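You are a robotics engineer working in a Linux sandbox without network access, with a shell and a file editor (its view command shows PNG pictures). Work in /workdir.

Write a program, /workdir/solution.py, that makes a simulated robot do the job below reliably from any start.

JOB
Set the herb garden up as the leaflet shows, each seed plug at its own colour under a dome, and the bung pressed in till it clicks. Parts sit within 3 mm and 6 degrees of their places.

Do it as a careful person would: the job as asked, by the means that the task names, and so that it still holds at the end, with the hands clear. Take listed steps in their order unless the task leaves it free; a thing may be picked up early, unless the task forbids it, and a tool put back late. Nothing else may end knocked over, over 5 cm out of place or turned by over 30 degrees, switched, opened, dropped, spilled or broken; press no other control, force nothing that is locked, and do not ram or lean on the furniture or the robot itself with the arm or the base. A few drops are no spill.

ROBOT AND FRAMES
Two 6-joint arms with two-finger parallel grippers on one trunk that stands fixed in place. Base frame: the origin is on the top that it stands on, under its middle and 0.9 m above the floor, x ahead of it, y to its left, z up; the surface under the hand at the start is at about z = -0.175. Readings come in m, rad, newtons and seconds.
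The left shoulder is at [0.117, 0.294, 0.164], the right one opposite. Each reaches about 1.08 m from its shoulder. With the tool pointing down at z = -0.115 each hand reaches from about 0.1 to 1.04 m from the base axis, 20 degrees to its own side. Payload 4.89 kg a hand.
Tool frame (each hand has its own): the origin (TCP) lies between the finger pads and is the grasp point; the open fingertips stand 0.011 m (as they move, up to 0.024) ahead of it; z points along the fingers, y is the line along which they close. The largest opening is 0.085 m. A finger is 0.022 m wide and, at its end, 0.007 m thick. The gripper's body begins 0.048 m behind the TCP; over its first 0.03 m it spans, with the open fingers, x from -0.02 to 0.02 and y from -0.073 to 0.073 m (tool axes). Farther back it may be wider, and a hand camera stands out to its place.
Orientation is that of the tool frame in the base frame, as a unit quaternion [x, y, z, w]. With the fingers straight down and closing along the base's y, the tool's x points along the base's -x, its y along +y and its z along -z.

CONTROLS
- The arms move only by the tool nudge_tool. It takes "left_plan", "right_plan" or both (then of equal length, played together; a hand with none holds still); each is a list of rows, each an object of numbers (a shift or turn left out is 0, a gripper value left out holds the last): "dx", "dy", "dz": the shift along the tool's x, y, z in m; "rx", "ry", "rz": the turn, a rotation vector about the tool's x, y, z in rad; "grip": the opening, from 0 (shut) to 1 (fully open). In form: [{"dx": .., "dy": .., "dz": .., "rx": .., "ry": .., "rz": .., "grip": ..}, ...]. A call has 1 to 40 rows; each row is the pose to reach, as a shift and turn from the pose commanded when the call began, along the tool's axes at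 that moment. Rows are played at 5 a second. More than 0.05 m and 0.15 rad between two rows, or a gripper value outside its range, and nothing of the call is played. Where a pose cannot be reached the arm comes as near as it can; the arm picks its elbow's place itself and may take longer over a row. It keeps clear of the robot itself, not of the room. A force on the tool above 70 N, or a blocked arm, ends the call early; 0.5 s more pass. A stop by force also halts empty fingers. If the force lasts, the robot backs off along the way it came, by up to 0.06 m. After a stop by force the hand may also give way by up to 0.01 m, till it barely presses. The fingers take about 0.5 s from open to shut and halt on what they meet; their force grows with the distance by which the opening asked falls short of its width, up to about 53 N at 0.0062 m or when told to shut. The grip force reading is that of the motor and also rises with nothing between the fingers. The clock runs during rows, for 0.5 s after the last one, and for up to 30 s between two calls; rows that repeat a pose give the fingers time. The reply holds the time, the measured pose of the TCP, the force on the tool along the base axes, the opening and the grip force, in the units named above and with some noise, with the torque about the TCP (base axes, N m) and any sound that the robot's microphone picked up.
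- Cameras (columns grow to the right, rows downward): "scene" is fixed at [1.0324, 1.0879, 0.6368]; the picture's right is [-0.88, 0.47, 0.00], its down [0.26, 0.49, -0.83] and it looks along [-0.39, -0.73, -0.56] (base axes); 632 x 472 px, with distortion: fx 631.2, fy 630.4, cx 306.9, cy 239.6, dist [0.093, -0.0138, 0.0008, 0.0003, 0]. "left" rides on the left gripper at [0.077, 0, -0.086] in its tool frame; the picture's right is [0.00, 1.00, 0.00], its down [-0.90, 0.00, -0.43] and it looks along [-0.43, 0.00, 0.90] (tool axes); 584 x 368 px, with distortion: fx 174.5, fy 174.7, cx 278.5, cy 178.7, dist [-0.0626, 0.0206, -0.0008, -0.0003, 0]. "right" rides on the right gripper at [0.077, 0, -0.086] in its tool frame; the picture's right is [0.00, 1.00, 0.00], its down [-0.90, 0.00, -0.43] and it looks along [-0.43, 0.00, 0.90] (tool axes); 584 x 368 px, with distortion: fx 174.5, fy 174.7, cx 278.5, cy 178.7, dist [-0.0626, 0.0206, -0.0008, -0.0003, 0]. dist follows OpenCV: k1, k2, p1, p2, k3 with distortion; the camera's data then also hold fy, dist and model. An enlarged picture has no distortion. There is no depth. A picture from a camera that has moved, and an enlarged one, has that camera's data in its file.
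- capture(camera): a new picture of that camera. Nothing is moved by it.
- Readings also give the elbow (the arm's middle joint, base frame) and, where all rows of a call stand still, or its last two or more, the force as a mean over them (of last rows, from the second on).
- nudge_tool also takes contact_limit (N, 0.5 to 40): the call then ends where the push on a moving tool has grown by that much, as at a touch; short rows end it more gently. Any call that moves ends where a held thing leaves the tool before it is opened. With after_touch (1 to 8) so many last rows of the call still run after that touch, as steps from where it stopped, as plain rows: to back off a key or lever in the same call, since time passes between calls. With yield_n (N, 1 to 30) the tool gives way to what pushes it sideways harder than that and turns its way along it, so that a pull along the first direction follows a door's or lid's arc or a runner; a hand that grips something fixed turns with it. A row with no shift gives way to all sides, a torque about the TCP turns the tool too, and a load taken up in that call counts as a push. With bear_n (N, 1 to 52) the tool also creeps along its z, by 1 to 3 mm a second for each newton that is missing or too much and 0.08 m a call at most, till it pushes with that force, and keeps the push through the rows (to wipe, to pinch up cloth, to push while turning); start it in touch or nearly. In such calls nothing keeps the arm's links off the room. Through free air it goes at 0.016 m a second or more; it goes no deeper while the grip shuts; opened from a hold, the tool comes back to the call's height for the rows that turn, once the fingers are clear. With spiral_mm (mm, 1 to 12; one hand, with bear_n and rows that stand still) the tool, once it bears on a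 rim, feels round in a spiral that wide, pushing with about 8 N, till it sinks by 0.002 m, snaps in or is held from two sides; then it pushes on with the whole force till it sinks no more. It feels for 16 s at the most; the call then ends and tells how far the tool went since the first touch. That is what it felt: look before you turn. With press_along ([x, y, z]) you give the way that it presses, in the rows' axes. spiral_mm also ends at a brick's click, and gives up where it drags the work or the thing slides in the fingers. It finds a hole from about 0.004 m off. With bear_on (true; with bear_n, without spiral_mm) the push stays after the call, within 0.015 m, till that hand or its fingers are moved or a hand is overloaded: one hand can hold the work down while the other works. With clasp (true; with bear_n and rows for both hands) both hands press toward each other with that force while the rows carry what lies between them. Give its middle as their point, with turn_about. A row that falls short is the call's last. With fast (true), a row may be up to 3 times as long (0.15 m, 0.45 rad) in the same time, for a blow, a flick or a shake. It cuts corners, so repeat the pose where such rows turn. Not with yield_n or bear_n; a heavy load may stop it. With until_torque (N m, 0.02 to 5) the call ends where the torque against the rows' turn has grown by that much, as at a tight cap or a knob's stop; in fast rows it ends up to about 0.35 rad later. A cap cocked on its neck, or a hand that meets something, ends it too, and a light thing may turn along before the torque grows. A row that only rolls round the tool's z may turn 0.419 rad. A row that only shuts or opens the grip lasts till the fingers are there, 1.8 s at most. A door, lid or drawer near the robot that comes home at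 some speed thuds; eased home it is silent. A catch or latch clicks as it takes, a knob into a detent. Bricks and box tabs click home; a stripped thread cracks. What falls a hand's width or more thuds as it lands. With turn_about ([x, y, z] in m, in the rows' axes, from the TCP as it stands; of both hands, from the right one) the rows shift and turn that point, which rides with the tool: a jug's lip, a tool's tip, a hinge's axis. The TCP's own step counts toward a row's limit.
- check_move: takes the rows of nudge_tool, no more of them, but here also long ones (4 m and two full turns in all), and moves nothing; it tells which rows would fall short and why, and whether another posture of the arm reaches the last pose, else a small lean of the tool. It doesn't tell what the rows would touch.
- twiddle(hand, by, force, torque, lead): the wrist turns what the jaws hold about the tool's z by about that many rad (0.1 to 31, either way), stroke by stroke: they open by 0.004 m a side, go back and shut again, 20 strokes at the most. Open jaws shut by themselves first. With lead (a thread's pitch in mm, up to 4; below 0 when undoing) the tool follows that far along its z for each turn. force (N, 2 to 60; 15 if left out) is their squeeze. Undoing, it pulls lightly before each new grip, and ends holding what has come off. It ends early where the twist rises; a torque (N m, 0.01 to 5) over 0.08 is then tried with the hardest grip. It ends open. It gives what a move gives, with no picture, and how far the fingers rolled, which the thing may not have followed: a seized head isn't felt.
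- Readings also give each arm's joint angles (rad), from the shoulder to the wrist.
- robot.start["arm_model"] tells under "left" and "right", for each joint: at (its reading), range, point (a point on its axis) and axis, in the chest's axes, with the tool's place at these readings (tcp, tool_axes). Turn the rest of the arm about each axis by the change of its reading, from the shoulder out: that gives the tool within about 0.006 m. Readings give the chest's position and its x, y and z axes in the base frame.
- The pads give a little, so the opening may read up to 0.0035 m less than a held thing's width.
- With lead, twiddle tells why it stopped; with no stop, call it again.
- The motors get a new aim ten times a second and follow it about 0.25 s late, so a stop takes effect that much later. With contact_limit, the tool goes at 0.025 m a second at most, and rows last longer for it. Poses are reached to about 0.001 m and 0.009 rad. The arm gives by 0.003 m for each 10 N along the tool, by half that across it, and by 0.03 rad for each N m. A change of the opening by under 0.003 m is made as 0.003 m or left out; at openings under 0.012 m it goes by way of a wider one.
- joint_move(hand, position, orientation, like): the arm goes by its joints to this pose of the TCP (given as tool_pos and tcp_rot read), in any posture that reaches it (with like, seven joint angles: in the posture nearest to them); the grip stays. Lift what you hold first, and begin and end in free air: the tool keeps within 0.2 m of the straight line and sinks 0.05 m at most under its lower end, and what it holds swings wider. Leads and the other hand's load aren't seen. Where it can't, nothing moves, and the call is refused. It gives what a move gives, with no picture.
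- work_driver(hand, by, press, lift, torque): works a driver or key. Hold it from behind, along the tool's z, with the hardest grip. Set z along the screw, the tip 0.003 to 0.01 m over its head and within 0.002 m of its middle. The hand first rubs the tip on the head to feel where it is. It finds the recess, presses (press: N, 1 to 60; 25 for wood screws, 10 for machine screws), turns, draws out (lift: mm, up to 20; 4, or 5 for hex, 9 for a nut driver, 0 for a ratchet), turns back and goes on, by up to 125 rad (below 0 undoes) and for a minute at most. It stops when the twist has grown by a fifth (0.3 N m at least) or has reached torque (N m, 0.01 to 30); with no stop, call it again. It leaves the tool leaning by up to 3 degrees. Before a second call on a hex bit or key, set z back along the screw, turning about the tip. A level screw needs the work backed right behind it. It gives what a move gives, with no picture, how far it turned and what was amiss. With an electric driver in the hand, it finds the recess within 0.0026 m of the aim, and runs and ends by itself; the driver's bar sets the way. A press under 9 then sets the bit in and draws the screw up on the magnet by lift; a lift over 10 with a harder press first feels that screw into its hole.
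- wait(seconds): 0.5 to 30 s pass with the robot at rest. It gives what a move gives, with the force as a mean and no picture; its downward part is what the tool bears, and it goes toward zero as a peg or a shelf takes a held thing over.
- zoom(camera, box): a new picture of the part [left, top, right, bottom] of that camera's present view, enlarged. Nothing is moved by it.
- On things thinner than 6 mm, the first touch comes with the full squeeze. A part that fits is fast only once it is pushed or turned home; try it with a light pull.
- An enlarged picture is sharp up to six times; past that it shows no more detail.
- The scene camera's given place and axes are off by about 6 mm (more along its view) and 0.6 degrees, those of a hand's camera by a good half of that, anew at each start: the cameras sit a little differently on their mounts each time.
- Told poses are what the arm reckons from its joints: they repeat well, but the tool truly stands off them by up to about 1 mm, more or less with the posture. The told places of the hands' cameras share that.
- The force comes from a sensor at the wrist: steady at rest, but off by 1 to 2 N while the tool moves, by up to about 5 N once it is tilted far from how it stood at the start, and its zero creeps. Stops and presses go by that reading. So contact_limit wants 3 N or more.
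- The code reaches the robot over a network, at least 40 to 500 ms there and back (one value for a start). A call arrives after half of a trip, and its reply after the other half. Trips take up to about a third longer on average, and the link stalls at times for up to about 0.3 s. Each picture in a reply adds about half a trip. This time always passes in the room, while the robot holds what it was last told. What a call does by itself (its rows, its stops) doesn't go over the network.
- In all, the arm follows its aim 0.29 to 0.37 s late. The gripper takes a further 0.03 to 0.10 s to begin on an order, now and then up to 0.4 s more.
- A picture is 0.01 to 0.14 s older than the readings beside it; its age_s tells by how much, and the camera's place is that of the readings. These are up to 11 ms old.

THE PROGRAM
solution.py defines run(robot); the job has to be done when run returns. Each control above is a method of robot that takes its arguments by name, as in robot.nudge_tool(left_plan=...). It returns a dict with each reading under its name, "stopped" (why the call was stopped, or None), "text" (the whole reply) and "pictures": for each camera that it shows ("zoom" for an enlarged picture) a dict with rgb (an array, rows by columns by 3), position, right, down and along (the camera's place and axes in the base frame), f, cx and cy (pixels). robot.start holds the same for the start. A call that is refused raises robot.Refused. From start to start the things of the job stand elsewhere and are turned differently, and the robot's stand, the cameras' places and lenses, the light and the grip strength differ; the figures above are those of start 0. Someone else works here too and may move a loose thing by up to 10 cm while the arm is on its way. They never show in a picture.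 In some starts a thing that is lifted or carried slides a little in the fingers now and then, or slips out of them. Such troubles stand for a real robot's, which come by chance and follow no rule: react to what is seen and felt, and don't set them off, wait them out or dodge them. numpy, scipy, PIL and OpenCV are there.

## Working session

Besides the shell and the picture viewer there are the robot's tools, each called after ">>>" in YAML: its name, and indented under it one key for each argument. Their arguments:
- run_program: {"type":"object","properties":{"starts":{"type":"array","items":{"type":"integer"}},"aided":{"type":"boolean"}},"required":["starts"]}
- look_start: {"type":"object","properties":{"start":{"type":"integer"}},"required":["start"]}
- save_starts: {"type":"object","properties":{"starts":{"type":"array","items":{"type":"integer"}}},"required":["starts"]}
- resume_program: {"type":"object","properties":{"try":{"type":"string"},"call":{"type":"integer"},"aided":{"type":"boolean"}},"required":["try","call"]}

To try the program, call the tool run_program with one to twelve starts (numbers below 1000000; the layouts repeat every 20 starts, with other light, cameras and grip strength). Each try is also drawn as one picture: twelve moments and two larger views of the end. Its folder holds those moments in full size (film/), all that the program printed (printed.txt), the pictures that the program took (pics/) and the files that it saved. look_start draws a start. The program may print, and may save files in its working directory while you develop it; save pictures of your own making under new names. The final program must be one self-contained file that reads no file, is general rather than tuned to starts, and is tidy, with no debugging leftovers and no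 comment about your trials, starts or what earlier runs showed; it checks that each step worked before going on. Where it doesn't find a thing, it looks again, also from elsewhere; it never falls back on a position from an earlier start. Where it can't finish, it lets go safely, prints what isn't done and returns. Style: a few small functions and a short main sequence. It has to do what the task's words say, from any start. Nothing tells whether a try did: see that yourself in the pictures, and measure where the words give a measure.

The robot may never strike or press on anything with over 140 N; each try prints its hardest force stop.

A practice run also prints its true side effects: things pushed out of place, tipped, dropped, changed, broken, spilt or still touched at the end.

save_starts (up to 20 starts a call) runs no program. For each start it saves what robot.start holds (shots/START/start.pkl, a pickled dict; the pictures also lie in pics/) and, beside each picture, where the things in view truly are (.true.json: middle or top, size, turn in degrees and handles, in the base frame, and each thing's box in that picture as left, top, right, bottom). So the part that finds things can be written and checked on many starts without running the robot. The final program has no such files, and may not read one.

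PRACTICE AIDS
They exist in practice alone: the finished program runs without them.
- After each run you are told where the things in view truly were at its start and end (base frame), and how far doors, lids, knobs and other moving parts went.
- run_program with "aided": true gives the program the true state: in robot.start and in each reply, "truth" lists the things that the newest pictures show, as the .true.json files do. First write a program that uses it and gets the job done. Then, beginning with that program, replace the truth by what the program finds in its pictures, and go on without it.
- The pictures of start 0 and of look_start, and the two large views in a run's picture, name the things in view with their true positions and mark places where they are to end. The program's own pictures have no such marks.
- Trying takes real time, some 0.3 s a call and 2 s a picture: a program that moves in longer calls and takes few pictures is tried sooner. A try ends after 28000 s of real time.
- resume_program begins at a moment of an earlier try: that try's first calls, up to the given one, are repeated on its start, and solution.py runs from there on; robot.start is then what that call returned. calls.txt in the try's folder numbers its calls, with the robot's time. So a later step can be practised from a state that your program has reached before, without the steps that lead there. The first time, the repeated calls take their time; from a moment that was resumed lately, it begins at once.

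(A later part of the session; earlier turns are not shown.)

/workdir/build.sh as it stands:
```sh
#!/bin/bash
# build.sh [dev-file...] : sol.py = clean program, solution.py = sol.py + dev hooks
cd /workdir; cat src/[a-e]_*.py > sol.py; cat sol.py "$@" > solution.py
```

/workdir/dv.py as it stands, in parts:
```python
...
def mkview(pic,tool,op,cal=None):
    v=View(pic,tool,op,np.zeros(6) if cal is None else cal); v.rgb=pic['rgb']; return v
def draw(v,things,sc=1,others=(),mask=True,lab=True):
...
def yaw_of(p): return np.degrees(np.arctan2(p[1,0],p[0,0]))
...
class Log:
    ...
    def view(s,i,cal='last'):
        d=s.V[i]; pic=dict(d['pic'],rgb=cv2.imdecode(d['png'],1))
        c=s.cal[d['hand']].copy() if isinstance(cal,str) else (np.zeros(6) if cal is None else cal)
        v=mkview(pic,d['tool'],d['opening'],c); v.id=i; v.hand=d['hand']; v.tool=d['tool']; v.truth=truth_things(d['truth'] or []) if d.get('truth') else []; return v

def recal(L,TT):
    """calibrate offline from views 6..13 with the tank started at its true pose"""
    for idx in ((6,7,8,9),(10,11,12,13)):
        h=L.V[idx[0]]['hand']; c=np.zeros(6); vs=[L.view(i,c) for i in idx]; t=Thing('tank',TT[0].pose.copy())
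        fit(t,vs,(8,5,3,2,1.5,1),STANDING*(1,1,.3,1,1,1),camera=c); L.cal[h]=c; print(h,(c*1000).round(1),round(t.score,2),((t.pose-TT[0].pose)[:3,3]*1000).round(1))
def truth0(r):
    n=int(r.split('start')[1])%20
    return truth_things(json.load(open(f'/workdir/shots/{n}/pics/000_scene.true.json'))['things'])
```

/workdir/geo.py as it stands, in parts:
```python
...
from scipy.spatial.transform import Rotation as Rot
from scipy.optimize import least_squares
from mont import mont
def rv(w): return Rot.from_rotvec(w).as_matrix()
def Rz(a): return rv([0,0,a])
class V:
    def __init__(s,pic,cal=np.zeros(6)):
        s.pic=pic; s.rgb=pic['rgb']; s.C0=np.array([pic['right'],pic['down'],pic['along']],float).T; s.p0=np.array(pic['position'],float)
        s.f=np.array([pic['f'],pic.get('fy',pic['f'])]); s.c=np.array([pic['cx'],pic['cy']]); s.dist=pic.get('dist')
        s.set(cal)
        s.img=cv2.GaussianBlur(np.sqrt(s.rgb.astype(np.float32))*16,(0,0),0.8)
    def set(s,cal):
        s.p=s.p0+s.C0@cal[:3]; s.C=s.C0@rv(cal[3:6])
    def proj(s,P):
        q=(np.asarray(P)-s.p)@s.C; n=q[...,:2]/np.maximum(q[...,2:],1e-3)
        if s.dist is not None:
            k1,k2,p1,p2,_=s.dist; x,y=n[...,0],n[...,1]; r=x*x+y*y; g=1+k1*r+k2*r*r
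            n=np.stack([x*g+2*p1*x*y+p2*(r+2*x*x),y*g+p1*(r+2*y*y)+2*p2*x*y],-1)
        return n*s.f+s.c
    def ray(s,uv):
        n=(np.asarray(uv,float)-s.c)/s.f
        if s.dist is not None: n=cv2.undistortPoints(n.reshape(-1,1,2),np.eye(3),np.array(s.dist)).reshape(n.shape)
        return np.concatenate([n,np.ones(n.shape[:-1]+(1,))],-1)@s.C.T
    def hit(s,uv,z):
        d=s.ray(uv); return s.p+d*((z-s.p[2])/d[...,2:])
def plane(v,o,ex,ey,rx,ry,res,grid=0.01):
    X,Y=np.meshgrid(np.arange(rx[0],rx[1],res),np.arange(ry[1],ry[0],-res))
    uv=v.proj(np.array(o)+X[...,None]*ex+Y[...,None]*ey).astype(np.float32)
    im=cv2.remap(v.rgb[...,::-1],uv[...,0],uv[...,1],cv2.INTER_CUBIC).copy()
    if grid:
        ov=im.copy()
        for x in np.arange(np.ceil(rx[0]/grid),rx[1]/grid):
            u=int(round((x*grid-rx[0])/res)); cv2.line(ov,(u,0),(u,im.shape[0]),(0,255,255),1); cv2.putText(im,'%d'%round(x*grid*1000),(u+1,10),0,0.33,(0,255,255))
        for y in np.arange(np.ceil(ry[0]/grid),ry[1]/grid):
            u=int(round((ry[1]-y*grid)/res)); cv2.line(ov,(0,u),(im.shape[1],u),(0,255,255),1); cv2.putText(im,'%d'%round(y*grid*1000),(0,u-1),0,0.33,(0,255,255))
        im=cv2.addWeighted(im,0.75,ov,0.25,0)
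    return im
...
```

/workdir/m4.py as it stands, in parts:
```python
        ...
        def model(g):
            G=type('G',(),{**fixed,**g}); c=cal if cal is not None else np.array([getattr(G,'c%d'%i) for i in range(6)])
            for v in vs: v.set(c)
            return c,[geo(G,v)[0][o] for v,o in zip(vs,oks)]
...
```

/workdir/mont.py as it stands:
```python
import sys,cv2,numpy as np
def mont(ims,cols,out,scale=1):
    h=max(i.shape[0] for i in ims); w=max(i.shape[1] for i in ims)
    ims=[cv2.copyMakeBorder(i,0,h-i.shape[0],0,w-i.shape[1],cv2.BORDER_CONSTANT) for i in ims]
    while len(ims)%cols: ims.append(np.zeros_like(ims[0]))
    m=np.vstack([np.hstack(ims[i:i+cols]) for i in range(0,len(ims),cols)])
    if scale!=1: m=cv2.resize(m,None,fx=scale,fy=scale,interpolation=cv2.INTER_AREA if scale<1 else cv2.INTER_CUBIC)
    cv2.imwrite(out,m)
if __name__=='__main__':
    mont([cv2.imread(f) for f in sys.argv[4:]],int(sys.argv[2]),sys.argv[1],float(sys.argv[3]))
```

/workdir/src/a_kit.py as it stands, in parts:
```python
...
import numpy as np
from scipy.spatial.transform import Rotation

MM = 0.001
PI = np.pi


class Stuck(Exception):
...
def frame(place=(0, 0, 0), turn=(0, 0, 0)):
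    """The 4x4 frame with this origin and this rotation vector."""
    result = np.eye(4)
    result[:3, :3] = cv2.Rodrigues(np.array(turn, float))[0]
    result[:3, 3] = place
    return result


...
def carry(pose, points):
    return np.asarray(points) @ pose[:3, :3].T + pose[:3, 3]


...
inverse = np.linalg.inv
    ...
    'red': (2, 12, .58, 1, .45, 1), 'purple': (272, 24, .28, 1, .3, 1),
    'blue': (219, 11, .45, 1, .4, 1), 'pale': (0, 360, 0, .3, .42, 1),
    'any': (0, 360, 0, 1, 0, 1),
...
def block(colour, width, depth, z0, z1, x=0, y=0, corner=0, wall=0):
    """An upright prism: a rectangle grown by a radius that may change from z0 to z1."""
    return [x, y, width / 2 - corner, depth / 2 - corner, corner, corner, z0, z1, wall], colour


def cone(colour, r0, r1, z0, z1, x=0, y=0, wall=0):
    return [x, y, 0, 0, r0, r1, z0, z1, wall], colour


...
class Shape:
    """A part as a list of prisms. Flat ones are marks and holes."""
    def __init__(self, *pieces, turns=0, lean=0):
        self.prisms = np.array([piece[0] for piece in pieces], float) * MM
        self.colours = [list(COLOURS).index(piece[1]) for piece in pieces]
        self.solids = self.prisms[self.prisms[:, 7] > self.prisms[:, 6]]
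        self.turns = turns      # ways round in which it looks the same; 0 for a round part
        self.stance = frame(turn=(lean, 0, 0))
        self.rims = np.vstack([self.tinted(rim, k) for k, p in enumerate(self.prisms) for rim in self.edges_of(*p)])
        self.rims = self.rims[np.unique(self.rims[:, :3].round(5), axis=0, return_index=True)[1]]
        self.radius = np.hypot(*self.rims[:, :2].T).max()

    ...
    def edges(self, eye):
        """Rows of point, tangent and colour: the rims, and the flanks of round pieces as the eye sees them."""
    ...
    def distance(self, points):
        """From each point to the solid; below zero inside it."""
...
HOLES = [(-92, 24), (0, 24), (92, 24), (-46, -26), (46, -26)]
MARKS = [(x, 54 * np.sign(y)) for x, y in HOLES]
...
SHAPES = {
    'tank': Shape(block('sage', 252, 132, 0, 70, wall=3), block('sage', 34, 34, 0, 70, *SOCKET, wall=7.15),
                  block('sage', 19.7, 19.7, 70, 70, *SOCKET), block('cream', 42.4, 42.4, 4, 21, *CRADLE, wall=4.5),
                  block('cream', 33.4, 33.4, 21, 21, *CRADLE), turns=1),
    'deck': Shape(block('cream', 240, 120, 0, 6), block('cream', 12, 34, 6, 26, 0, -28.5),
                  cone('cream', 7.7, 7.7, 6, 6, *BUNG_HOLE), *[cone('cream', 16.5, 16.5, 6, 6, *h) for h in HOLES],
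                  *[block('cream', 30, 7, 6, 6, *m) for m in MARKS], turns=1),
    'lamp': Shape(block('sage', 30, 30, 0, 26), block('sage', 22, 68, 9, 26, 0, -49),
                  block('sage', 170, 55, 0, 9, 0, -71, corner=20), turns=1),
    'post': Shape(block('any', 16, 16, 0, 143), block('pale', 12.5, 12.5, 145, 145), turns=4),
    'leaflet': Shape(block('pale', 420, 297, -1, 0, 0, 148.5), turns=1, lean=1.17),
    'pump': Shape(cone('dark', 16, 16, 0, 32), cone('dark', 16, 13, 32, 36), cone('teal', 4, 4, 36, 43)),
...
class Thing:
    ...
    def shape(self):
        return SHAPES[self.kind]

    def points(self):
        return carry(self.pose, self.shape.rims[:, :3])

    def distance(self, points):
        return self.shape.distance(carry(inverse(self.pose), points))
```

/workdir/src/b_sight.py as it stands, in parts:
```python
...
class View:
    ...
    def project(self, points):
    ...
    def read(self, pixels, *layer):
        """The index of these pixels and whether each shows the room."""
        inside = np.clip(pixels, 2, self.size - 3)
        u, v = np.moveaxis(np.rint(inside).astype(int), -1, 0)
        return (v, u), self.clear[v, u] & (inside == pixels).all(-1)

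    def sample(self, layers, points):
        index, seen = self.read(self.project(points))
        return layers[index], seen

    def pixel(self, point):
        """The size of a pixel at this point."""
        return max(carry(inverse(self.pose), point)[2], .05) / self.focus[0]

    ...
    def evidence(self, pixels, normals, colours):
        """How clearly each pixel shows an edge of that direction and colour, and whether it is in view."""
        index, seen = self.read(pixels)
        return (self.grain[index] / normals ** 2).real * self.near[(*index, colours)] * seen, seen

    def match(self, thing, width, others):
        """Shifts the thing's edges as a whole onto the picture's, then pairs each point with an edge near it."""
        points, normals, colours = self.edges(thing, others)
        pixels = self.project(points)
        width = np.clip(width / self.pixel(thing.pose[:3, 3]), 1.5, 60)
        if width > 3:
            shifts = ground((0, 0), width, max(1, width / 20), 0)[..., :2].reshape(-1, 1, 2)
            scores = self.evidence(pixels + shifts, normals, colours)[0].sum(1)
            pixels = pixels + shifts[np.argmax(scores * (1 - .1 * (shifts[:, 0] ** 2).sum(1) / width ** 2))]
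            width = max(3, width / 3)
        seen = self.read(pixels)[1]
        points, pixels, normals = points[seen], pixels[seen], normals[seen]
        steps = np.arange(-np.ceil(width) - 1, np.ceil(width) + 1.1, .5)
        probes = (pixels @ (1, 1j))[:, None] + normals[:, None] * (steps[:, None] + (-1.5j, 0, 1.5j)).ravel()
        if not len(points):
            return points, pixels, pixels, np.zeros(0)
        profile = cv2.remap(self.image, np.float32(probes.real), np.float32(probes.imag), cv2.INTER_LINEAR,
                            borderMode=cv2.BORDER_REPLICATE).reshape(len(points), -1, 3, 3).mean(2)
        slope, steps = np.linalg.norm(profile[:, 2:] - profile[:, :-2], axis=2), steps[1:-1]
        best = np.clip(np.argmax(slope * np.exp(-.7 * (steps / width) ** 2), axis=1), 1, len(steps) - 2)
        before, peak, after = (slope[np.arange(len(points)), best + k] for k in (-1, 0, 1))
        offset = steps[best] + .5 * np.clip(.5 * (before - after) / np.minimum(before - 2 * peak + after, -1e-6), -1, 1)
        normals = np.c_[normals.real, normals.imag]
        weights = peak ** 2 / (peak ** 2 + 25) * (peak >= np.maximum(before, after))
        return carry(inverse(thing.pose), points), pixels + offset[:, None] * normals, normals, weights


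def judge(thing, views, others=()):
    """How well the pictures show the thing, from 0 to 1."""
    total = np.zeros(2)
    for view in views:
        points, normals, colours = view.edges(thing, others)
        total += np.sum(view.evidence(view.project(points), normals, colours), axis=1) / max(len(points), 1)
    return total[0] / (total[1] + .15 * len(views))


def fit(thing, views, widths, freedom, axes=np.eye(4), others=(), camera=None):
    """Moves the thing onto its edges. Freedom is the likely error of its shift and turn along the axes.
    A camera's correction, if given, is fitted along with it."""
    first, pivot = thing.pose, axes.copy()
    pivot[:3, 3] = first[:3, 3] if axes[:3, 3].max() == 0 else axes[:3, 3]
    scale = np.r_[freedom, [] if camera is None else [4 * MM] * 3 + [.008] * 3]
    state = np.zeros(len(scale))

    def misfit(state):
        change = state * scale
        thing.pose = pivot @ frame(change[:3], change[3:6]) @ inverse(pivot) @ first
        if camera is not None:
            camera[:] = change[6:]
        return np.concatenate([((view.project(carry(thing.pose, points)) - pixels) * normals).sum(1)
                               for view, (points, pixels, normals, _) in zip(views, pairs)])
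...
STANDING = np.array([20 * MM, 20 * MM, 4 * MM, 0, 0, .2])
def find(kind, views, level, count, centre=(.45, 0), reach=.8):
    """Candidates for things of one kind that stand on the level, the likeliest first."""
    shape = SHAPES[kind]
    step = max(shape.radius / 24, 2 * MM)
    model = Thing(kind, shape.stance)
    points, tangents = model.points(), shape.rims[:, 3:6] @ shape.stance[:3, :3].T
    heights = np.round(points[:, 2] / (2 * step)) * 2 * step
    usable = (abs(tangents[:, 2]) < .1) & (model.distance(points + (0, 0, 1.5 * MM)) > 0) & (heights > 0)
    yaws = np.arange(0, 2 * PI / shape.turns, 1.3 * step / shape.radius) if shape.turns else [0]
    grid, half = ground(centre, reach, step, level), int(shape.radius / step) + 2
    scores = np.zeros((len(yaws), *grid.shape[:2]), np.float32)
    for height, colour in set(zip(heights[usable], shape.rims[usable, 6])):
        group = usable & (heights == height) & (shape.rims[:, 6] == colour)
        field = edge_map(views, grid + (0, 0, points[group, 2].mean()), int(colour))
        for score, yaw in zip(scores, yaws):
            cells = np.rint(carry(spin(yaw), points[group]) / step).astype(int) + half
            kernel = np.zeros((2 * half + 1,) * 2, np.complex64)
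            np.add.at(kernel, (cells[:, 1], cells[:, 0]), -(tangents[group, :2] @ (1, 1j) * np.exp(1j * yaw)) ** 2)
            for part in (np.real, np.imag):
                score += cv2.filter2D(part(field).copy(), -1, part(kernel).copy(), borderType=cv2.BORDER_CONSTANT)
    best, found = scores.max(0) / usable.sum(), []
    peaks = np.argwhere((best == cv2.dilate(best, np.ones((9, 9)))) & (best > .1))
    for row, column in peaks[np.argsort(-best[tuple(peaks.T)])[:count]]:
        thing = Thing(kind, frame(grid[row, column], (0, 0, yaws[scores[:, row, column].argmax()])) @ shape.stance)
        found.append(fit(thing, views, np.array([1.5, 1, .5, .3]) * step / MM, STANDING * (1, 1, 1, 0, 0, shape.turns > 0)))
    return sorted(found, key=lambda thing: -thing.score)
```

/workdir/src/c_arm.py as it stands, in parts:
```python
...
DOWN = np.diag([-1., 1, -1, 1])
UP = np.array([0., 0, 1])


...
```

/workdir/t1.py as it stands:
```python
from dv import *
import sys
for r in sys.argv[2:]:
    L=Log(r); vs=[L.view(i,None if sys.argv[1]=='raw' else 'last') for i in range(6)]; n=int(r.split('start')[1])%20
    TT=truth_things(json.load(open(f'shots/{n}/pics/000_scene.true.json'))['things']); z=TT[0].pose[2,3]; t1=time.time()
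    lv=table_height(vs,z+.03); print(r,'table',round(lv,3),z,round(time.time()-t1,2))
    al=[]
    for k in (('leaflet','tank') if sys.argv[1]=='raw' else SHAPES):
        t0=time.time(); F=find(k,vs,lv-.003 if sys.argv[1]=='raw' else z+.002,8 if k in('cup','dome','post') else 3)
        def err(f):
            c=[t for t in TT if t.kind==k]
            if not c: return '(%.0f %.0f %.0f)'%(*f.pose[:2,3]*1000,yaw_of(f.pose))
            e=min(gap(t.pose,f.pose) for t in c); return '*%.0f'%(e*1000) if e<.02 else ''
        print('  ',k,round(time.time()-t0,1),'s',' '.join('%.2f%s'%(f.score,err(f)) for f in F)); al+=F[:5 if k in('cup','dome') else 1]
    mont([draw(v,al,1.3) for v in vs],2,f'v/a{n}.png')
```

View /workdir/v/a.png

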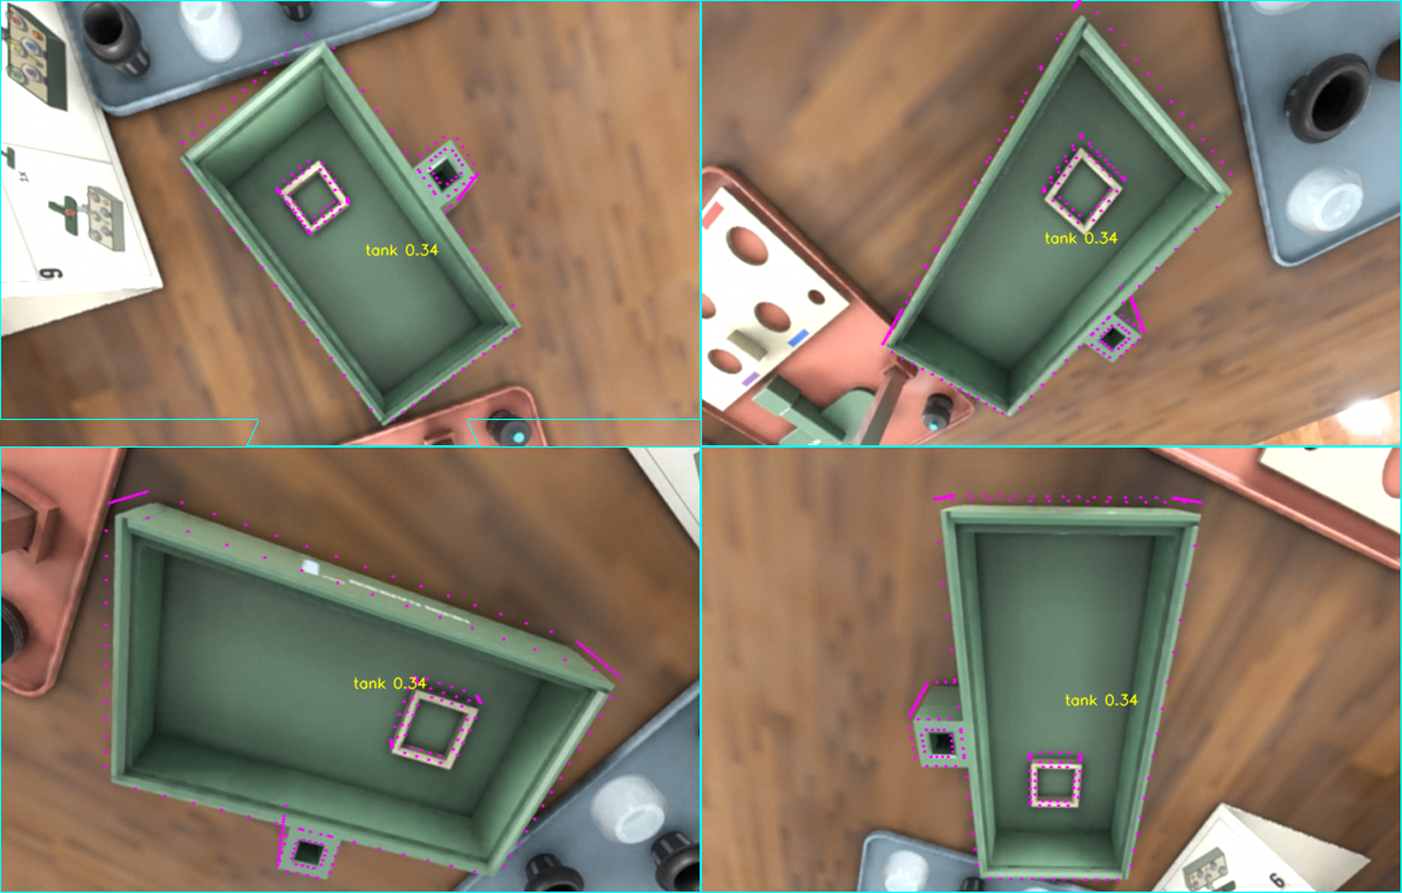

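```bash
cd /workdir && python3 - <<'EOF'
s=open('src/b_sight.py').read()
a=s.index('        if width > 3:'); b=s.index('        seen = self.read(pixels)[1]\n        points, pixels, normals')
s=s[:a]+'''        if width > 3 and len(points):
            spokes = pixels - pixels.mean(0)
            spokes /= np.linalg.norm(spokes, axis=1).max()
            moves = np.array(list(product(*[np.linspace(-1, 1, 2 * min(int(width / 1.5), n) + 1) for n in (12, 12, 3)])))
            trials = pixels + width * (moves[:, None, :2] + .6 * moves[:, None, 2:] * spokes)
            scores = self.evidence(trials[:, ::2], normals[::2], colours[::2])[0].sum(1)
            pixels, width = trials[np.argmax(scores * (1 - .1 * (moves ** 2).sum(1)))], max(3, width / 3)
'''+s[b:]
s=s.replace("[4 * MM] * 3 + [.008] * 3]","[4 * MM, 4 * MM, 8 * MM, .008, .008, .008]]")
s=s.replace("state = np.zeros(len(scale))","state = np.r_[np.zeros(6), [] if camera is None else camera / scale[6:]]")
open('src/b_sight.py','w').write(s)
s=open('src/a_kit.py').read()
s=s.replace("'pale': (0, 360, 0, .3, .42, 1)","'pale': (0, 360, 0, .3, .3, 1)")
open('src/a_kit.py','w').write(s)
s=open('dv.py').read()
s+='''
from scipy.optimize import least_squares
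import sol
def tune(kind,build,p0,items,widths,free=(1,1,0,0,0,1),quiet=False):
    """items: list of (pose, views, others). Fits shape params (dict) and poses together."""
    keys=list(p0); p=np.array([p0[k] for k in keys],float); free=np.flatnonzero(free); poses=[it[0].copy() for it in items]
    mk=lambda p: build(type('P',(),dict(zip(keys,p))))
    for w in widths:
        SHAPES[kind]=mk(p); M=[]
        for n,(pose,it) in enumerate(zip(poses,items)):
            t=Thing(kind,pose)
            for v in it[1]:
                pts,px,nr,wt=v.match(t,w*MM,it[2] if len(it)>2 else ())
                if not len(pts): continue
                eye=carry(inverse(pose),v.pose[:3,3]); rows=t.shape.edges(eye)[:,:3]
                idx=np.linalg.norm(pts[:,None]-rows,axis=2).argmin(1); M.append((n,v,eye,idx,px,nr,np.sqrt(wt),rows))
        # linearise the shape
        D=[]
        for j in range(len(p)):
            q=p.copy(); q[j]+=1e-3; sh=mk(q); d=[]
            for m in M:
                r=sh.edges(m[2])[:,:3]; near=np.linalg.norm(m[7][m[3]][:,None]-r,axis=2).argmin(1); e=(r[near]-m[7][m[3]])/1e-3; e[np.linalg.norm(e,axis=1)>.02]=0; d.append(e)
            D.append(d)
        def mv(x,n):
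            u=np.zeros(6); u[free]=x[len(p)+n*len(free):][:len(free)]; return poses[n]@frame(u[:3]*MM,u[3:]*.01)
        def res(x):
            out=[]
            for i,(n,v,eye,idx,px,nr,wt,rows) in enumerate(M):
                P=rows[idx]+sum(D[j][i]*x[j] for j in range(len(p))); out.append(((v.project(carry(mv(x,n),P))-px)*nr).sum(1)*wt)
            return np.concatenate(out+[x*.05])
        r=least_squares(res,np.zeros(len(p)+len(items)*len(free)),loss='cauchy',f_scale=max(.6,.15*w*MM/items[0][1][0].pixel(poses[0][:3,3])),max_nfev=8)
        poses=[mv(r.x,n) for n in range(len(items))]; p=p+r.x[:len(p)]
    SHAPES[kind]=mk(p); print(kind,{k:round(float(x),2) for k,x in zip(keys,p)},'med res',np.median(abs(r.fun)).round(2))
    return [Thing(kind,q,judge(Thing(kind,q),it[1])) for q,it in zip(poses,items)]
'''
s=s.replace("fit(t,vs,(8,5,3,2,1.5,1),STANDING*(1,1,.3,1,1,1),camera=c)","fit(t,vs,(12,8,5,3,2,1.5,1),STANDING*(1,1,1,1,1,1),camera=c)")
open('dv.py','w').write(s)
EOF
./build.sh dev.py; cat > t2.py <<'EOF'
from dv import *
items=[]
for r,init in (('007_start0',(.345,.245,1.57)),('007_start11',(.505,-.1,-1.57)),('007_start17',(.345,.34,1.57))):
    L=Log(r); TT=truth0(r); recal(L,TT); vs=[L.view(i) for i in range(6)]; z=TT[0].pose[2,3]
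    pickle.dump(L.cal,open(f'v/cal_{r}.pkl','wb'))
    items.append((frame((*init[:2],z),(0,0,init[2]))@frame(turn=(1.05,0,0)),vs))
ims=[]
for it in items:
    T=tune('leaflet',lambda P:Shape(block('pale',P.w,P.h,-1,0,0,P.h/2),turns=1),dict(w=425,h=300),[it],(30,20,12,8,5,4),(1,1,1,1,0,1))
    p=T[0].pose; print(p[:3,3].round(3),np.degrees(np.arcsin(p[2,1])),yaw_of(p),T[0].score)
    ims+=[draw(v,T) for v in it[1][:3]]
mont(ims,3,'v/a.png',.9)
EOF
python3 t2.py
```

```text
left [ 1.7 -1.1  2.4 -1.1 10.4  2. ] 0.67 [-0.1 -0.2  0. ]
right [-0.6  2.5 -2.8  0.1  7.  -0.8] 0.66 [ 0.4 -0.4  0.3]
left [ 2.5 -0.   6.8 -0.3  7.5 10.5] 0.63 [ 1.1 -0.4  0.5]
right [ 0.5  4.  -0.5 -0.2 -0.1  0.9] 0.62 [0.9 0.2 0.2]
left [-0.   0.9  7.4 -4.9  2.3 -1.3] 0.53 [-0.3 -0.6  0.7]
right [ -2.6  -2.2 -10.6   7.1  -2.9   0.7] 0.6 [-1.   0.2  0.2]
leaflet {'w': 424.64, 'h': 295.87} med res 0.04
[ 0.352  0.247 -0.165] 57.736368318110834 90.016285823118 0.5294839185475246
leaflet {'w': 420.46, 'h': 300.07} med res 0.06
[ 0.501 -0.101  0.004] 59.37692547786441 -89.93532035691209 0.6669897318363849
leaflet {'w': 422.71, 'h': 296.96} med res 0.01
[ 0.349  0.349 -0.166] 59.01716467516903 90.06395439872337 0.6667446140613756
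```

```bash
cd /workdir && sed -i "s/block('pale', 420, 297, -1, 0, 0, 148.5), turns=1, lean=1.17/block('pale', 420, 300, -1, 0, 0, 156), turns=1, lean=1.035/" src/a_kit.py && ./build.sh dev.py && cat > t2.py <<'EOF'
from dv import *
r='007_start17'; L=Log(r); TT=truth0(r); c=np.zeros(6); vs=[L.view(i,c) for i in (6,7,8,9)]; t=Thing('tank',TT[0].pose.copy())
for w in (12,8,5,3,2,1.5,1,1,1):
    fit(t,vs,(w,),STANDING,camera=c); print(w,(c*1000).round(1),round(t.score,2),((t.pose-TT[0].pose)[:3,3]*1000).round(1))
mont([draw(v,[t],2) for v in vs[:2]],1,'v/a.png',1)
EOF
python3 t2.py
```

```text
12 [ 0.9  1.8  3.  -5.5  0.3 -1.3] 0.62 [-0.6  0.3  1.1]
8 [ 0.1  1.3  7.2 -4.6  1.3 -0.3] 0.59 [-0.3 -0.4  0.2]
5 [-0.1  0.8  7.2 -5.6  2.4 -0.6] 0.55 [-0.3 -0.6  0.6]
3 [-0.1  0.9  7.3 -5.2  2.5 -1.3] 0.54 [-0.3 -0.6  0.8]
2 [-0.   0.9  7.4 -5.1  2.5 -1.7] 0.54 [-0.2 -0.6  0.7]
1.5 [ 0.   0.9  7.4 -4.9  2.2 -1.7] 0.54 [-0.2 -0.6  0.7]
1 [-0.   0.9  7.4 -4.9  2.2 -1.3] 0.53 [-0.3 -0.6  0.7]
1 [ 0.   0.9  7.4 -4.8  2.3 -1.6] 0.53 [-0.3 -0.6  0.8]
1 [-0.   0.9  7.4 -4.9  2.3 -1. ] 0.53 [-0.3 -0.6  0.7]
```

View /workdir/v/a.png

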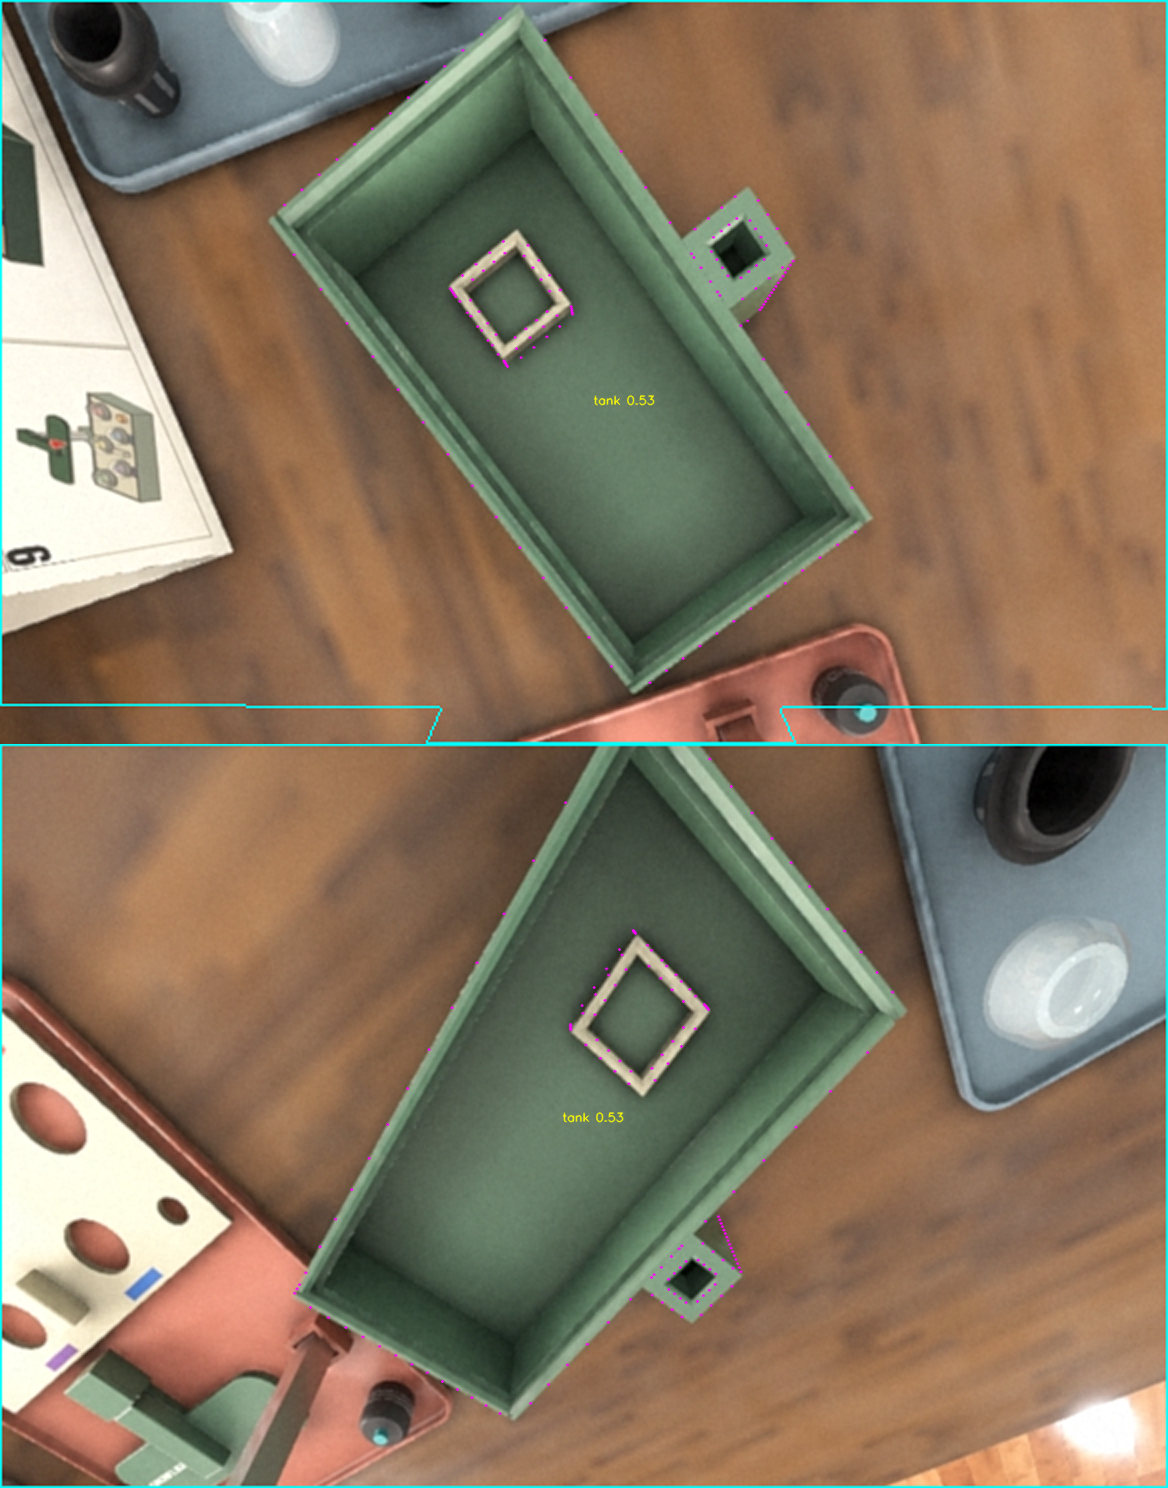

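```bash
cd /workdir && python3 - <<'EOF'
s=open('src/b_sight.py').read()
s=s.replace('''    return total[0] / (total[1] + .15 * len(views))
''','''    return total[0] / (total[1] + .15 * len(views)) * crowned(thing.shape, views, carry(thing.pose, thing.shape.crown))


def crowned(shape, views, points):
    """For a round part, the share of the pictures that show the colour of its top at these points."""
    if shape.turns:
        return 1
    shown, seen = zip(*[view.sample(view.near[..., shape.colours[-1]], points) for view in views])
    return np.sum(np.multiply(shown, seen), axis=0) / np.maximum(np.sum(seen, axis=0), 1)
''')
s=s.replace("best, found = scores.max(0) / usable.sum(), []","best, found = scores.max(0) / usable.sum() * crowned(shape, views, grid + shape.crown), []")
open('src/b_sight.py','w').write(s)
s=open('src/a_kit.py').read()
s=s.replace('''        self.radius =''','''        self.crown = UP * self.prisms[-1, 7]
        self.radius =''')
s=s.replace("PI = np.pi\n","PI = np.pi\nUP = np.array([0., 0, 1])\n")
open('src/a_kit.py','w').write(s)
s=open('src/c_arm.py').read()
s=s.replace("UP = np.array([0., 0, 1])\n","")
open('src/c_arm.py','w').write(s)
s=open('t1.py').read()
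s=s.replace("L=Log(r); vs","L=Log(r); L.cal=pickle.load(open(f'v/cal_{r}.pkl','rb')); vs")
open('t1.py','w').write(s)
EOF
./build.sh dev.py; python3 t1.py raw 007_start0 007_start11 007_start17; python3 t1.py cal 007_start0 007_start11 007_start17
```

```text
007_start0 table -0.17 -0.175 3.36
   leaflet 0.6 s 0.10(379 497 81) 0.06(369 365 77) 0.06(381 78 -114)
   tank 2.5 s 0.44*7 0.20 0.17
007_start11 table 0.005 0.0 3.39
   leaflet 0.6 s 0.22(791 116 93) 0.20(486 72 -80) 0.11(785 -24 88)
   tank 2.5 s 0.31*8 0.17 0.15
007_start17 table -0.165 -0.175 3.44
   leaflet 0.6 s 0.21(353 432 94) 0.09(438 107 97) 0.05(116 107 -90)
   tank 2.5 s 0.27*9 0.10 0.09
007_start0 table -0.165 -0.175 3.62
   tank 2.4 s 0.48*2 0.13 0.12
   deck 2.5 s 0.54*5 0.37 0.35
   lamp 2.5 s 0.29(521 -293 90) 0.24(616 7 -116) 0.16(497 73 58)
   post 1.6 s 0.39(576 -156 -4) 0.32(258 335 2) 0.18(192 432 23) 0.15(875 176 24) 0.15(258 350 -4) 0.11(462 150 64) 0.11(869 -240 12) 0.06(452 -262 44)
   leaflet 0.6 s 0.09(376 374 81) 0.03(391 480 81) 0.02(380 64 -111)
   pump 1.8 s 0.36*5 0.11 0.00
   cup 2.8 s 0.63*2 0.62*1 0.61*2 0.60*2 0.59*2 0.29 0.21 0.15
   dome 1.6 s 0.52*4 0.49*2 0.48*3 0.46*4 0.45 0.26 0.23 0.00
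   bung 1.8 s 0.56(713 -253 0) 0.12(960 415 0) 0.00(1040 317 0)
   green 1.2 s 0.28*4
   yellow 1.3 s 0.48*3
   red 1.2 s 0.17(548 452 0)
   purple 1.2 s 0.33*5
   blue 1.2 s 0.34*4
007_start11 table 0.005 0.0 3.13
   tank 2.4 s 0.56*3 0.25 0.20
   deck 2.5 s 0.52*3 0.33 0.32
   lamp 2.4 s 0.26(332 439 -93) 0.23(269 4 -161) 0.17(224 128 19)
   post 1.5 s 0.42(270 307 -2) 0.27(595 96 31) 0.18(598 7 77) 0.18(596 77 31) 0.18(596 58 75) 0.14(598 40 62) 0.10(426 313 38) 0.04(409 325 40)
   leaflet 0.6 s 0.25(795 103 92) 0.19(487 71 -81) 0.17(786 -16 89)
   pump 1.7 s 0.41*5 0.17 0.00
   cup 2.5 s 0.72*2 0.72*2 0.71*2 0.69*2 0.66*1 0.37 0.20 0.16
   dome 1.5 s 0.60*2 0.60*4 0.56*3 0.54*3 0.52 0.42 0.27 0.18
   bung 1.7 s 0.22(-294 -158 0) 0.16(-94 -613 0) 0.14(-80 255 0)
   green 1.2 s 0.47*3
   yellow 1.2 s 0.56*6
   red 1.2 s 0.28*3
   purple 1.2 s 0.36(59 -153 0)
   blue 1.2 s 0.44*3
007_start17 table -0.165 -0.175 3.25
   tank 2.3 s 0.41*2 0.18 0.12
   deck 2.4 s 0.55*3 0.38 0.35
   lamp 2.4 s 0.27(518 -181 90) 0.21(494 131 111) 0.17(620 181 -70)
   post 1.5 s 0.41(573 -45 1) 0.23(262 250 25) 0.19(260 545 77) 0.15(260 438 69) 0.11(261 455 81) 0.11(218 530 25) 0.09(837 256 78) 0.03(210 507 24)
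   leaflet 0.6 s 0.33(354 431 92) 0.11(439 77 95) 0.10(103 66 -92)
   pump 1.8 s 0.50*5 0.12 0.07
   cup 2.6 s 0.69*3 0.66*3 0.66*4 0.64*2 0.61*2 0.35 0.22 0.18
   dome 1.5 s 0.62*3 0.59*4 0.56*2 0.56*3 0.48 0.41 0.33 0.29
   bung 1.8 s 0.48(732 -263 0) 0.16(1079 607 0) 0.14(1196 -212 0)
   green 1.3 s 0.38*1 0.00 0.00
   yellow 1.2 s 0.53*2
   red 1.2 s 0.39(550 550 0)
   purple 1.3 s 0.34*1
   blue 1.3 s 0.10*1
```

```bash
cd /workdir && python3 - <<'EOF'
s=open('src/b_sight.py').read()
s=s.replace("(model.distance(points + (0, 0, 1.5 * MM)) > 0) & (heights > 0)","(model.distance(points + 2 * MM * UP) > .5 * MM)")
s=s.replace("step = max(shape.radius / 24, 2 * MM)","step = np.clip(shape.radius / 24, 2 * MM, 9 * MM)")
open('src/b_sight.py','w').write(s)
EOF
./build.sh dev.py; python3 t1.py raw 007_start0 007_start11 007_start17; cat > t2.py <<'EOF'
from dv import *
A=pickle.load(open('runs/004_start1/log.pkl','rb')); B=pickle.load(open('runs/005_start1/log.pkl','rb'))
x=pickle.load(open('cal1.pkl','rb')); cal=np.array([x['c%d'%i] for i in range(6)])
def vs(L,*tags,cal=cal):
    out=[]
    for l in L:
        if l['tag'] in tags:
            T=np.eye(4); T[:3,3],T[:3,:3]=l['pose']; out.append(mkview(l['pic'],T,.085,cal))
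    return out
tank=Thing('tank',frame((x['tx'],x['ty'],x['tz']),(0,0,x['ta']))); tv=vs(A,'tank'); print(cal*1000)
fit(tank,tv,(3,2,1.5,1),STANDING,camera=cal); print(cal*1000,tank.pose[:3,3],tank.score)
tune('tank',lambda P:Shape(block('sage',P.w,P.d,0,70,wall=3),block('sage',P.s,P.s,0,P.sz,0,P.sy,wall=7.15),block('sage',P.c,P.c,P.sz,P.sz,0,P.sy),block('cream',P.co,P.co,4,P.cz,P.cx,0,wall=4.5),block('cream',P.ci,P.ci,P.cz,P.cz,P.cx,0),turns=1),dict(w=252,d=132,s=34,sz=70,sy=83,c=19.7,co=42.4,ci=33.4,cz=21,cx=-60),[(tank.pose,tv+vs(B,'socket','rim'))],(1.5,1,1))
D=frame((x['dx'],x['dy'],-.171),(0,0,x['da'])); lv=vs(A,'lamp','deck')
d=tune('deck',lambda P:Shape(block('cream',P.w,P.d,0,P.t),block('cream',P.fw,P.fd,P.t,P.fz,0,P.fy),cone('cream',P.br,P.br,P.t,P.t,P.bx,P.by),*[cone('cream',P.r,P.r,P.t,P.t,h[0]*P.sx/46,P.y1 if h[1]>0 else P.y2) for h in HOLES],*[block('cream',P.mw,P.md,P.t,P.t,m[0]*P.sx/46,np.sign(m[1])*P.my) for m in MARKS],turns=1),dict(w=240,d=120,t=6,fw=12,fd=34,fz=26,fy=-28.5,br=7.7,bx=100,by=-38,r=16.5,sx=46,y1=24,y2=-26,mw=30,md=7,my=54),[(D,lv)],(2,1.5,1,1))
l=tune('lamp',lambda P:Shape(block('sage',P.s,P.s,0,P.sz),block('sage',P.aw,P.al-15,P.a0,P.az,0,-(P.al+15)/2),block('sage',P.w,P.d,0,P.t,0,-P.y,corner=P.c),turns=1),dict(s=30,sz=26,aw=22,al=83,a0=9,az=26,w=170,d=55,t=9,y=71,c=20),[(D@frame((-.035,-.085,0)),lv)],(4,3,2,1.5,1))
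p=tune('post',lambda P:Shape(block('any',P.s,P.s,0,P.z),block('pale',P.c,P.c,P.t,P.t),turns=4),dict(s=16,z=143,c=12.5,t=145),[(D@frame((.1,-.14,0)),lv[4:])],(4,3,2,1.5,1))
def crop(v,t,sc=2,pad=20):
    im=draw(v,[t],sc,mask=False,lab=False); U=v.project(t.points()); a=np.clip(U.min(0)-pad,0,v.size-2)*sc; b=np.clip(U.max(0)+pad,2,v.size)*sc
    im=im[int(a[1]):int(b[1])+2,int(a[0]):int(b[0])+2]; k=min(500/im.shape[1],400/im.shape[0]); im=cv2.resize(im,None,fx=k,fy=k); o=np.zeros((401,501,3),np.uint8); o[:im.shape[0],:im.shape[1]]=im; return o
mont([crop(v,l[0]) for v in lv[4:7]]+[crop(v,p[0]) for v in lv[5:8]],3,'v/a.png',1); print(l[0].score,p[0].score,d[0].score)
EOF
python3 t2.py
```

```text
007_start0 table -0.17 -0.175 3.25
   leaflet 1.4 s 0.15(354 247 -94) 0.15(677 258 90) 0.11(345 159 -94)
   tank 2.5 s 0.44*7 0.20 0.17
007_start11 table 0.005 0.0 3.36
   leaflet 1.4 s 0.21(792 77 91) 0.20(493 103 -88) 0.11(494 -70 -88)
   tank 2.5 s 0.31*8 0.17 0.15
007_start17 table -0.165 -0.175 3.5
   leaflet 1.4 s 0.59(350 352 91) 0.43(36 473 -88) 0.33(37 360 -92)
   tank 2.6 s 0.27*9 0.10 0.09
[-1.89925544 -0.94230795  4.83024135 -4.10553658  4.35664438  0.7710763 ]
[-1.25681349 -0.28025288  4.55356704 -1.88545006  3.16804691 -1.78448595] [ 0.56975674 -0.05353024 -0.17458473] 0.6664259414276748
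tank {'w': 251.93, 'd': 132.0, 's': 33.76, 'sz': 70.3, 'sy': 83.07, 'c': 19.41, 'co': 41.95, 'ci': 33.34, 'cz': 20.75, 'cx': -60.03} med res 0.07
deck {'w': 240.84, 'd': 120.43, 't': 5.82, 'fw': 10.54, 'fd': 32.9, 'fz': 25.35, 'fy': -28.87, 'br': 7.9, 'bx': 100.35, 'by': -38.02, 'r': 16.62, 'sx': 46.07, 'y1': 23.89, 'y2': -26.13, 'mw': 29.83, 'md': 6.8, 'my': 54.08} med res 0.09
lamp {'s': 29.97, 'sz': 25.7, 'aw': 20.98, 'al': 84.3, 'a0': 9.29, 'az': 25.78, 'w': 170.27, 'd': 54.88, 't': 8.99, 'y': 72.14, 'c': 20.57} med res 0.01
post {'s': 16.16, 'z': 142.53, 'c': 11.87, 't': 145.64} med res 0.04
0.5323994459251199 0.533620474358148 0.7227011223419353
```

View /workdir/v/a.png

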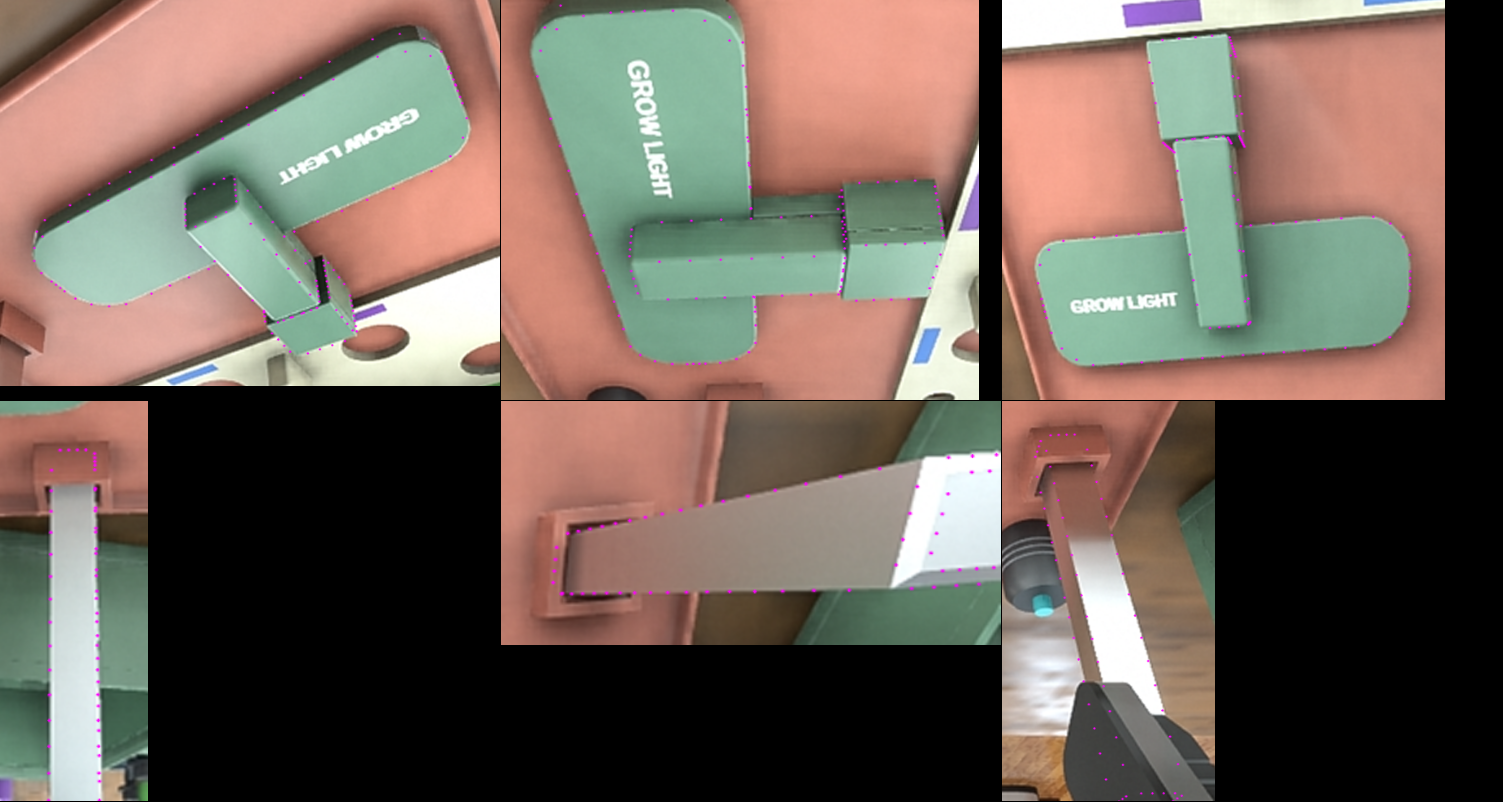

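```bash
cd /workdir && python3 - <<'EOF'
s=open('src/b_sight.py').read()
a=s.index("    best, found = scores.max(0)")
s=s[:a]+'''    scores *= crowned(shape, views, grid + shape.crown) / usable.sum()
    peaks = np.argwhere((scores == maximum_filter(scores, (len(yaws) // 8 + 1, 7, 7), mode='wrap')) & (scores > .1))
    found = [Thing(kind, frame(grid[row, column], (0, 0, yaws[turn])) @ shape.stance)
             for turn, row, column in peaks[np.argsort(-scores[tuple(peaks.T)])[:count]]]
    for thing in found:
        fit(thing, views, np.array([2, 1, .5, .3]) * step / MM, STANDING * (1, 1, 1, 0, 0, shape.turns > 0))
    return sorted(found, key=lambda thing: -thing.score)

'''
open('src/b_sight.py','w').write(s)
s=open('src/a_kit.py').read()
s=s.replace("from scipy.spatial","from scipy.ndimage import maximum_filter\nfrom scipy.spatial")
s=s.replace("""block('sage', 22, 68, 9, 26, 0, -49),
                  block('sage', 170, 55, 0, 9, 0, -71, corner=20)""","""block('sage', 21.5, 69, 0, 26, 0, -49.5),
                  block('sage', 170, 55, 0, 9, 0, -72, corner=20.5)""")
s=s.replace("block('any', 16, 16, 0, 143), block('pale', 12.5, 12.5, 145, 145)","block('any', 16, 16, 0, 142.7), block('pale', 11.8, 11.8, 145.5, 145.5)")
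s=s.replace("block('cream', 12, 34, 6, 26, 0, -28.5)","block('cream', 11, 33, 6, 25.5, 0, -29)")
s=s.replace("42.4, 42.4, 4, 21","42, 42, 4, 21")
open('src/a_kit.py','w').write(s)
s=open('t1.py').read()
s=s.replace("8 if k in('cup','dome','post') else 3)","8 if k in('cup','dome','post') else 25 if k=='leaflet' else 3)").replace("for f in F)); al","for f in F[:8])); al")
open('t1.py','w').write(s)
EOF
./build.sh dev.py; python3 t1.py raw 007_start0 007_start11 007_start17
```

```text
007_start0 table -0.17 -0.175 3.27
   leaflet 2.6 s 0.49(351 248 90) 0.20(426 428 93) 0.18(434 71 93) 0.16(430 281 -85) 0.15(355 240 -93) 0.15(501 -174 92) 0.14(533 265 89) 0.14(348 11 -90)
   tank 2.8 s 0.45*7 0.25*6 0.20
007_start11 table 0.005 0.0 3.48
   leaflet 2.8 s 0.29(500 -315 -88) 0.28(805 -386 89) 0.22(793 83 91) 0.18(642 -86 94) 0.18(486 97 -86) 0.17(493 -88 -88) 0.17(498 10 -85) 0.15(663 316 80)
   tank 3.0 s 0.29*6 0.22*6 0.16
007_start17 table -0.165 -0.175 3.71
   leaflet 2.7 s 0.58(350 351 91) 0.43(35 498 -88) 0.41(36 474 -88) 0.32(37 360 -92) 0.28(47 82 -88) 0.21(615 250 103) 0.21(660 337 89) 0.20(342 372 -93)
   tank 2.8 s 0.27*9 0.16*7 0.11
```

```bash
cd /workdir && cat > t2.py <<'EOF'
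from dv import *
for r in ('007_start0','007_start11','007_start17'):
    L=Log(r); L.cal=pickle.load(open(f'v/cal_{r}.pkl','rb')); vs=[L.view(i) for i in range(6)]; z=truth0(r)[0].pose[2,3]
    F=find('leaflet',vs,z,25); print(' '.join('%.2f(%.0f %.0f %.0f)'%(f.score,*f.pose[:2,3]*1000,yaw_of(f.pose)) for f in F[:6]))
    if '11' in r:
        t=Thing('leaflet',frame((.503,-.101,0),(0,0,-PI/2))@SHAPES['leaflet'].stance); fit(t,vs,(8,4,3),STANDING); print(t.score,t.pose[:3,3]); mont([draw(v,[t,F[0]]) for v in vs],3,'v/a.png',.9)
EOF
python3 t2.py
```

```text
0.53(354 249 90) 0.20(428 431 92) 0.19(676 320 91) 0.18(676 285 91) 0.16(500 -209 89) 0.15(484 92 65)
0.28(810 -405 83) 0.25(794 -321 92) 0.22(798 97 92) 0.20(814 -218 93) 0.20(498 -67 -89) 0.19(493 10 -87)
0.6614068152583205 [ 0.49862691 -0.10037328 -0.00057796]
0.66(353 349 90) 0.47(39 482 -87) 0.44(42 376 -89) 0.34(47 68 -90) 0.29(40 453 -86) 0.22(344 356 -91)
```

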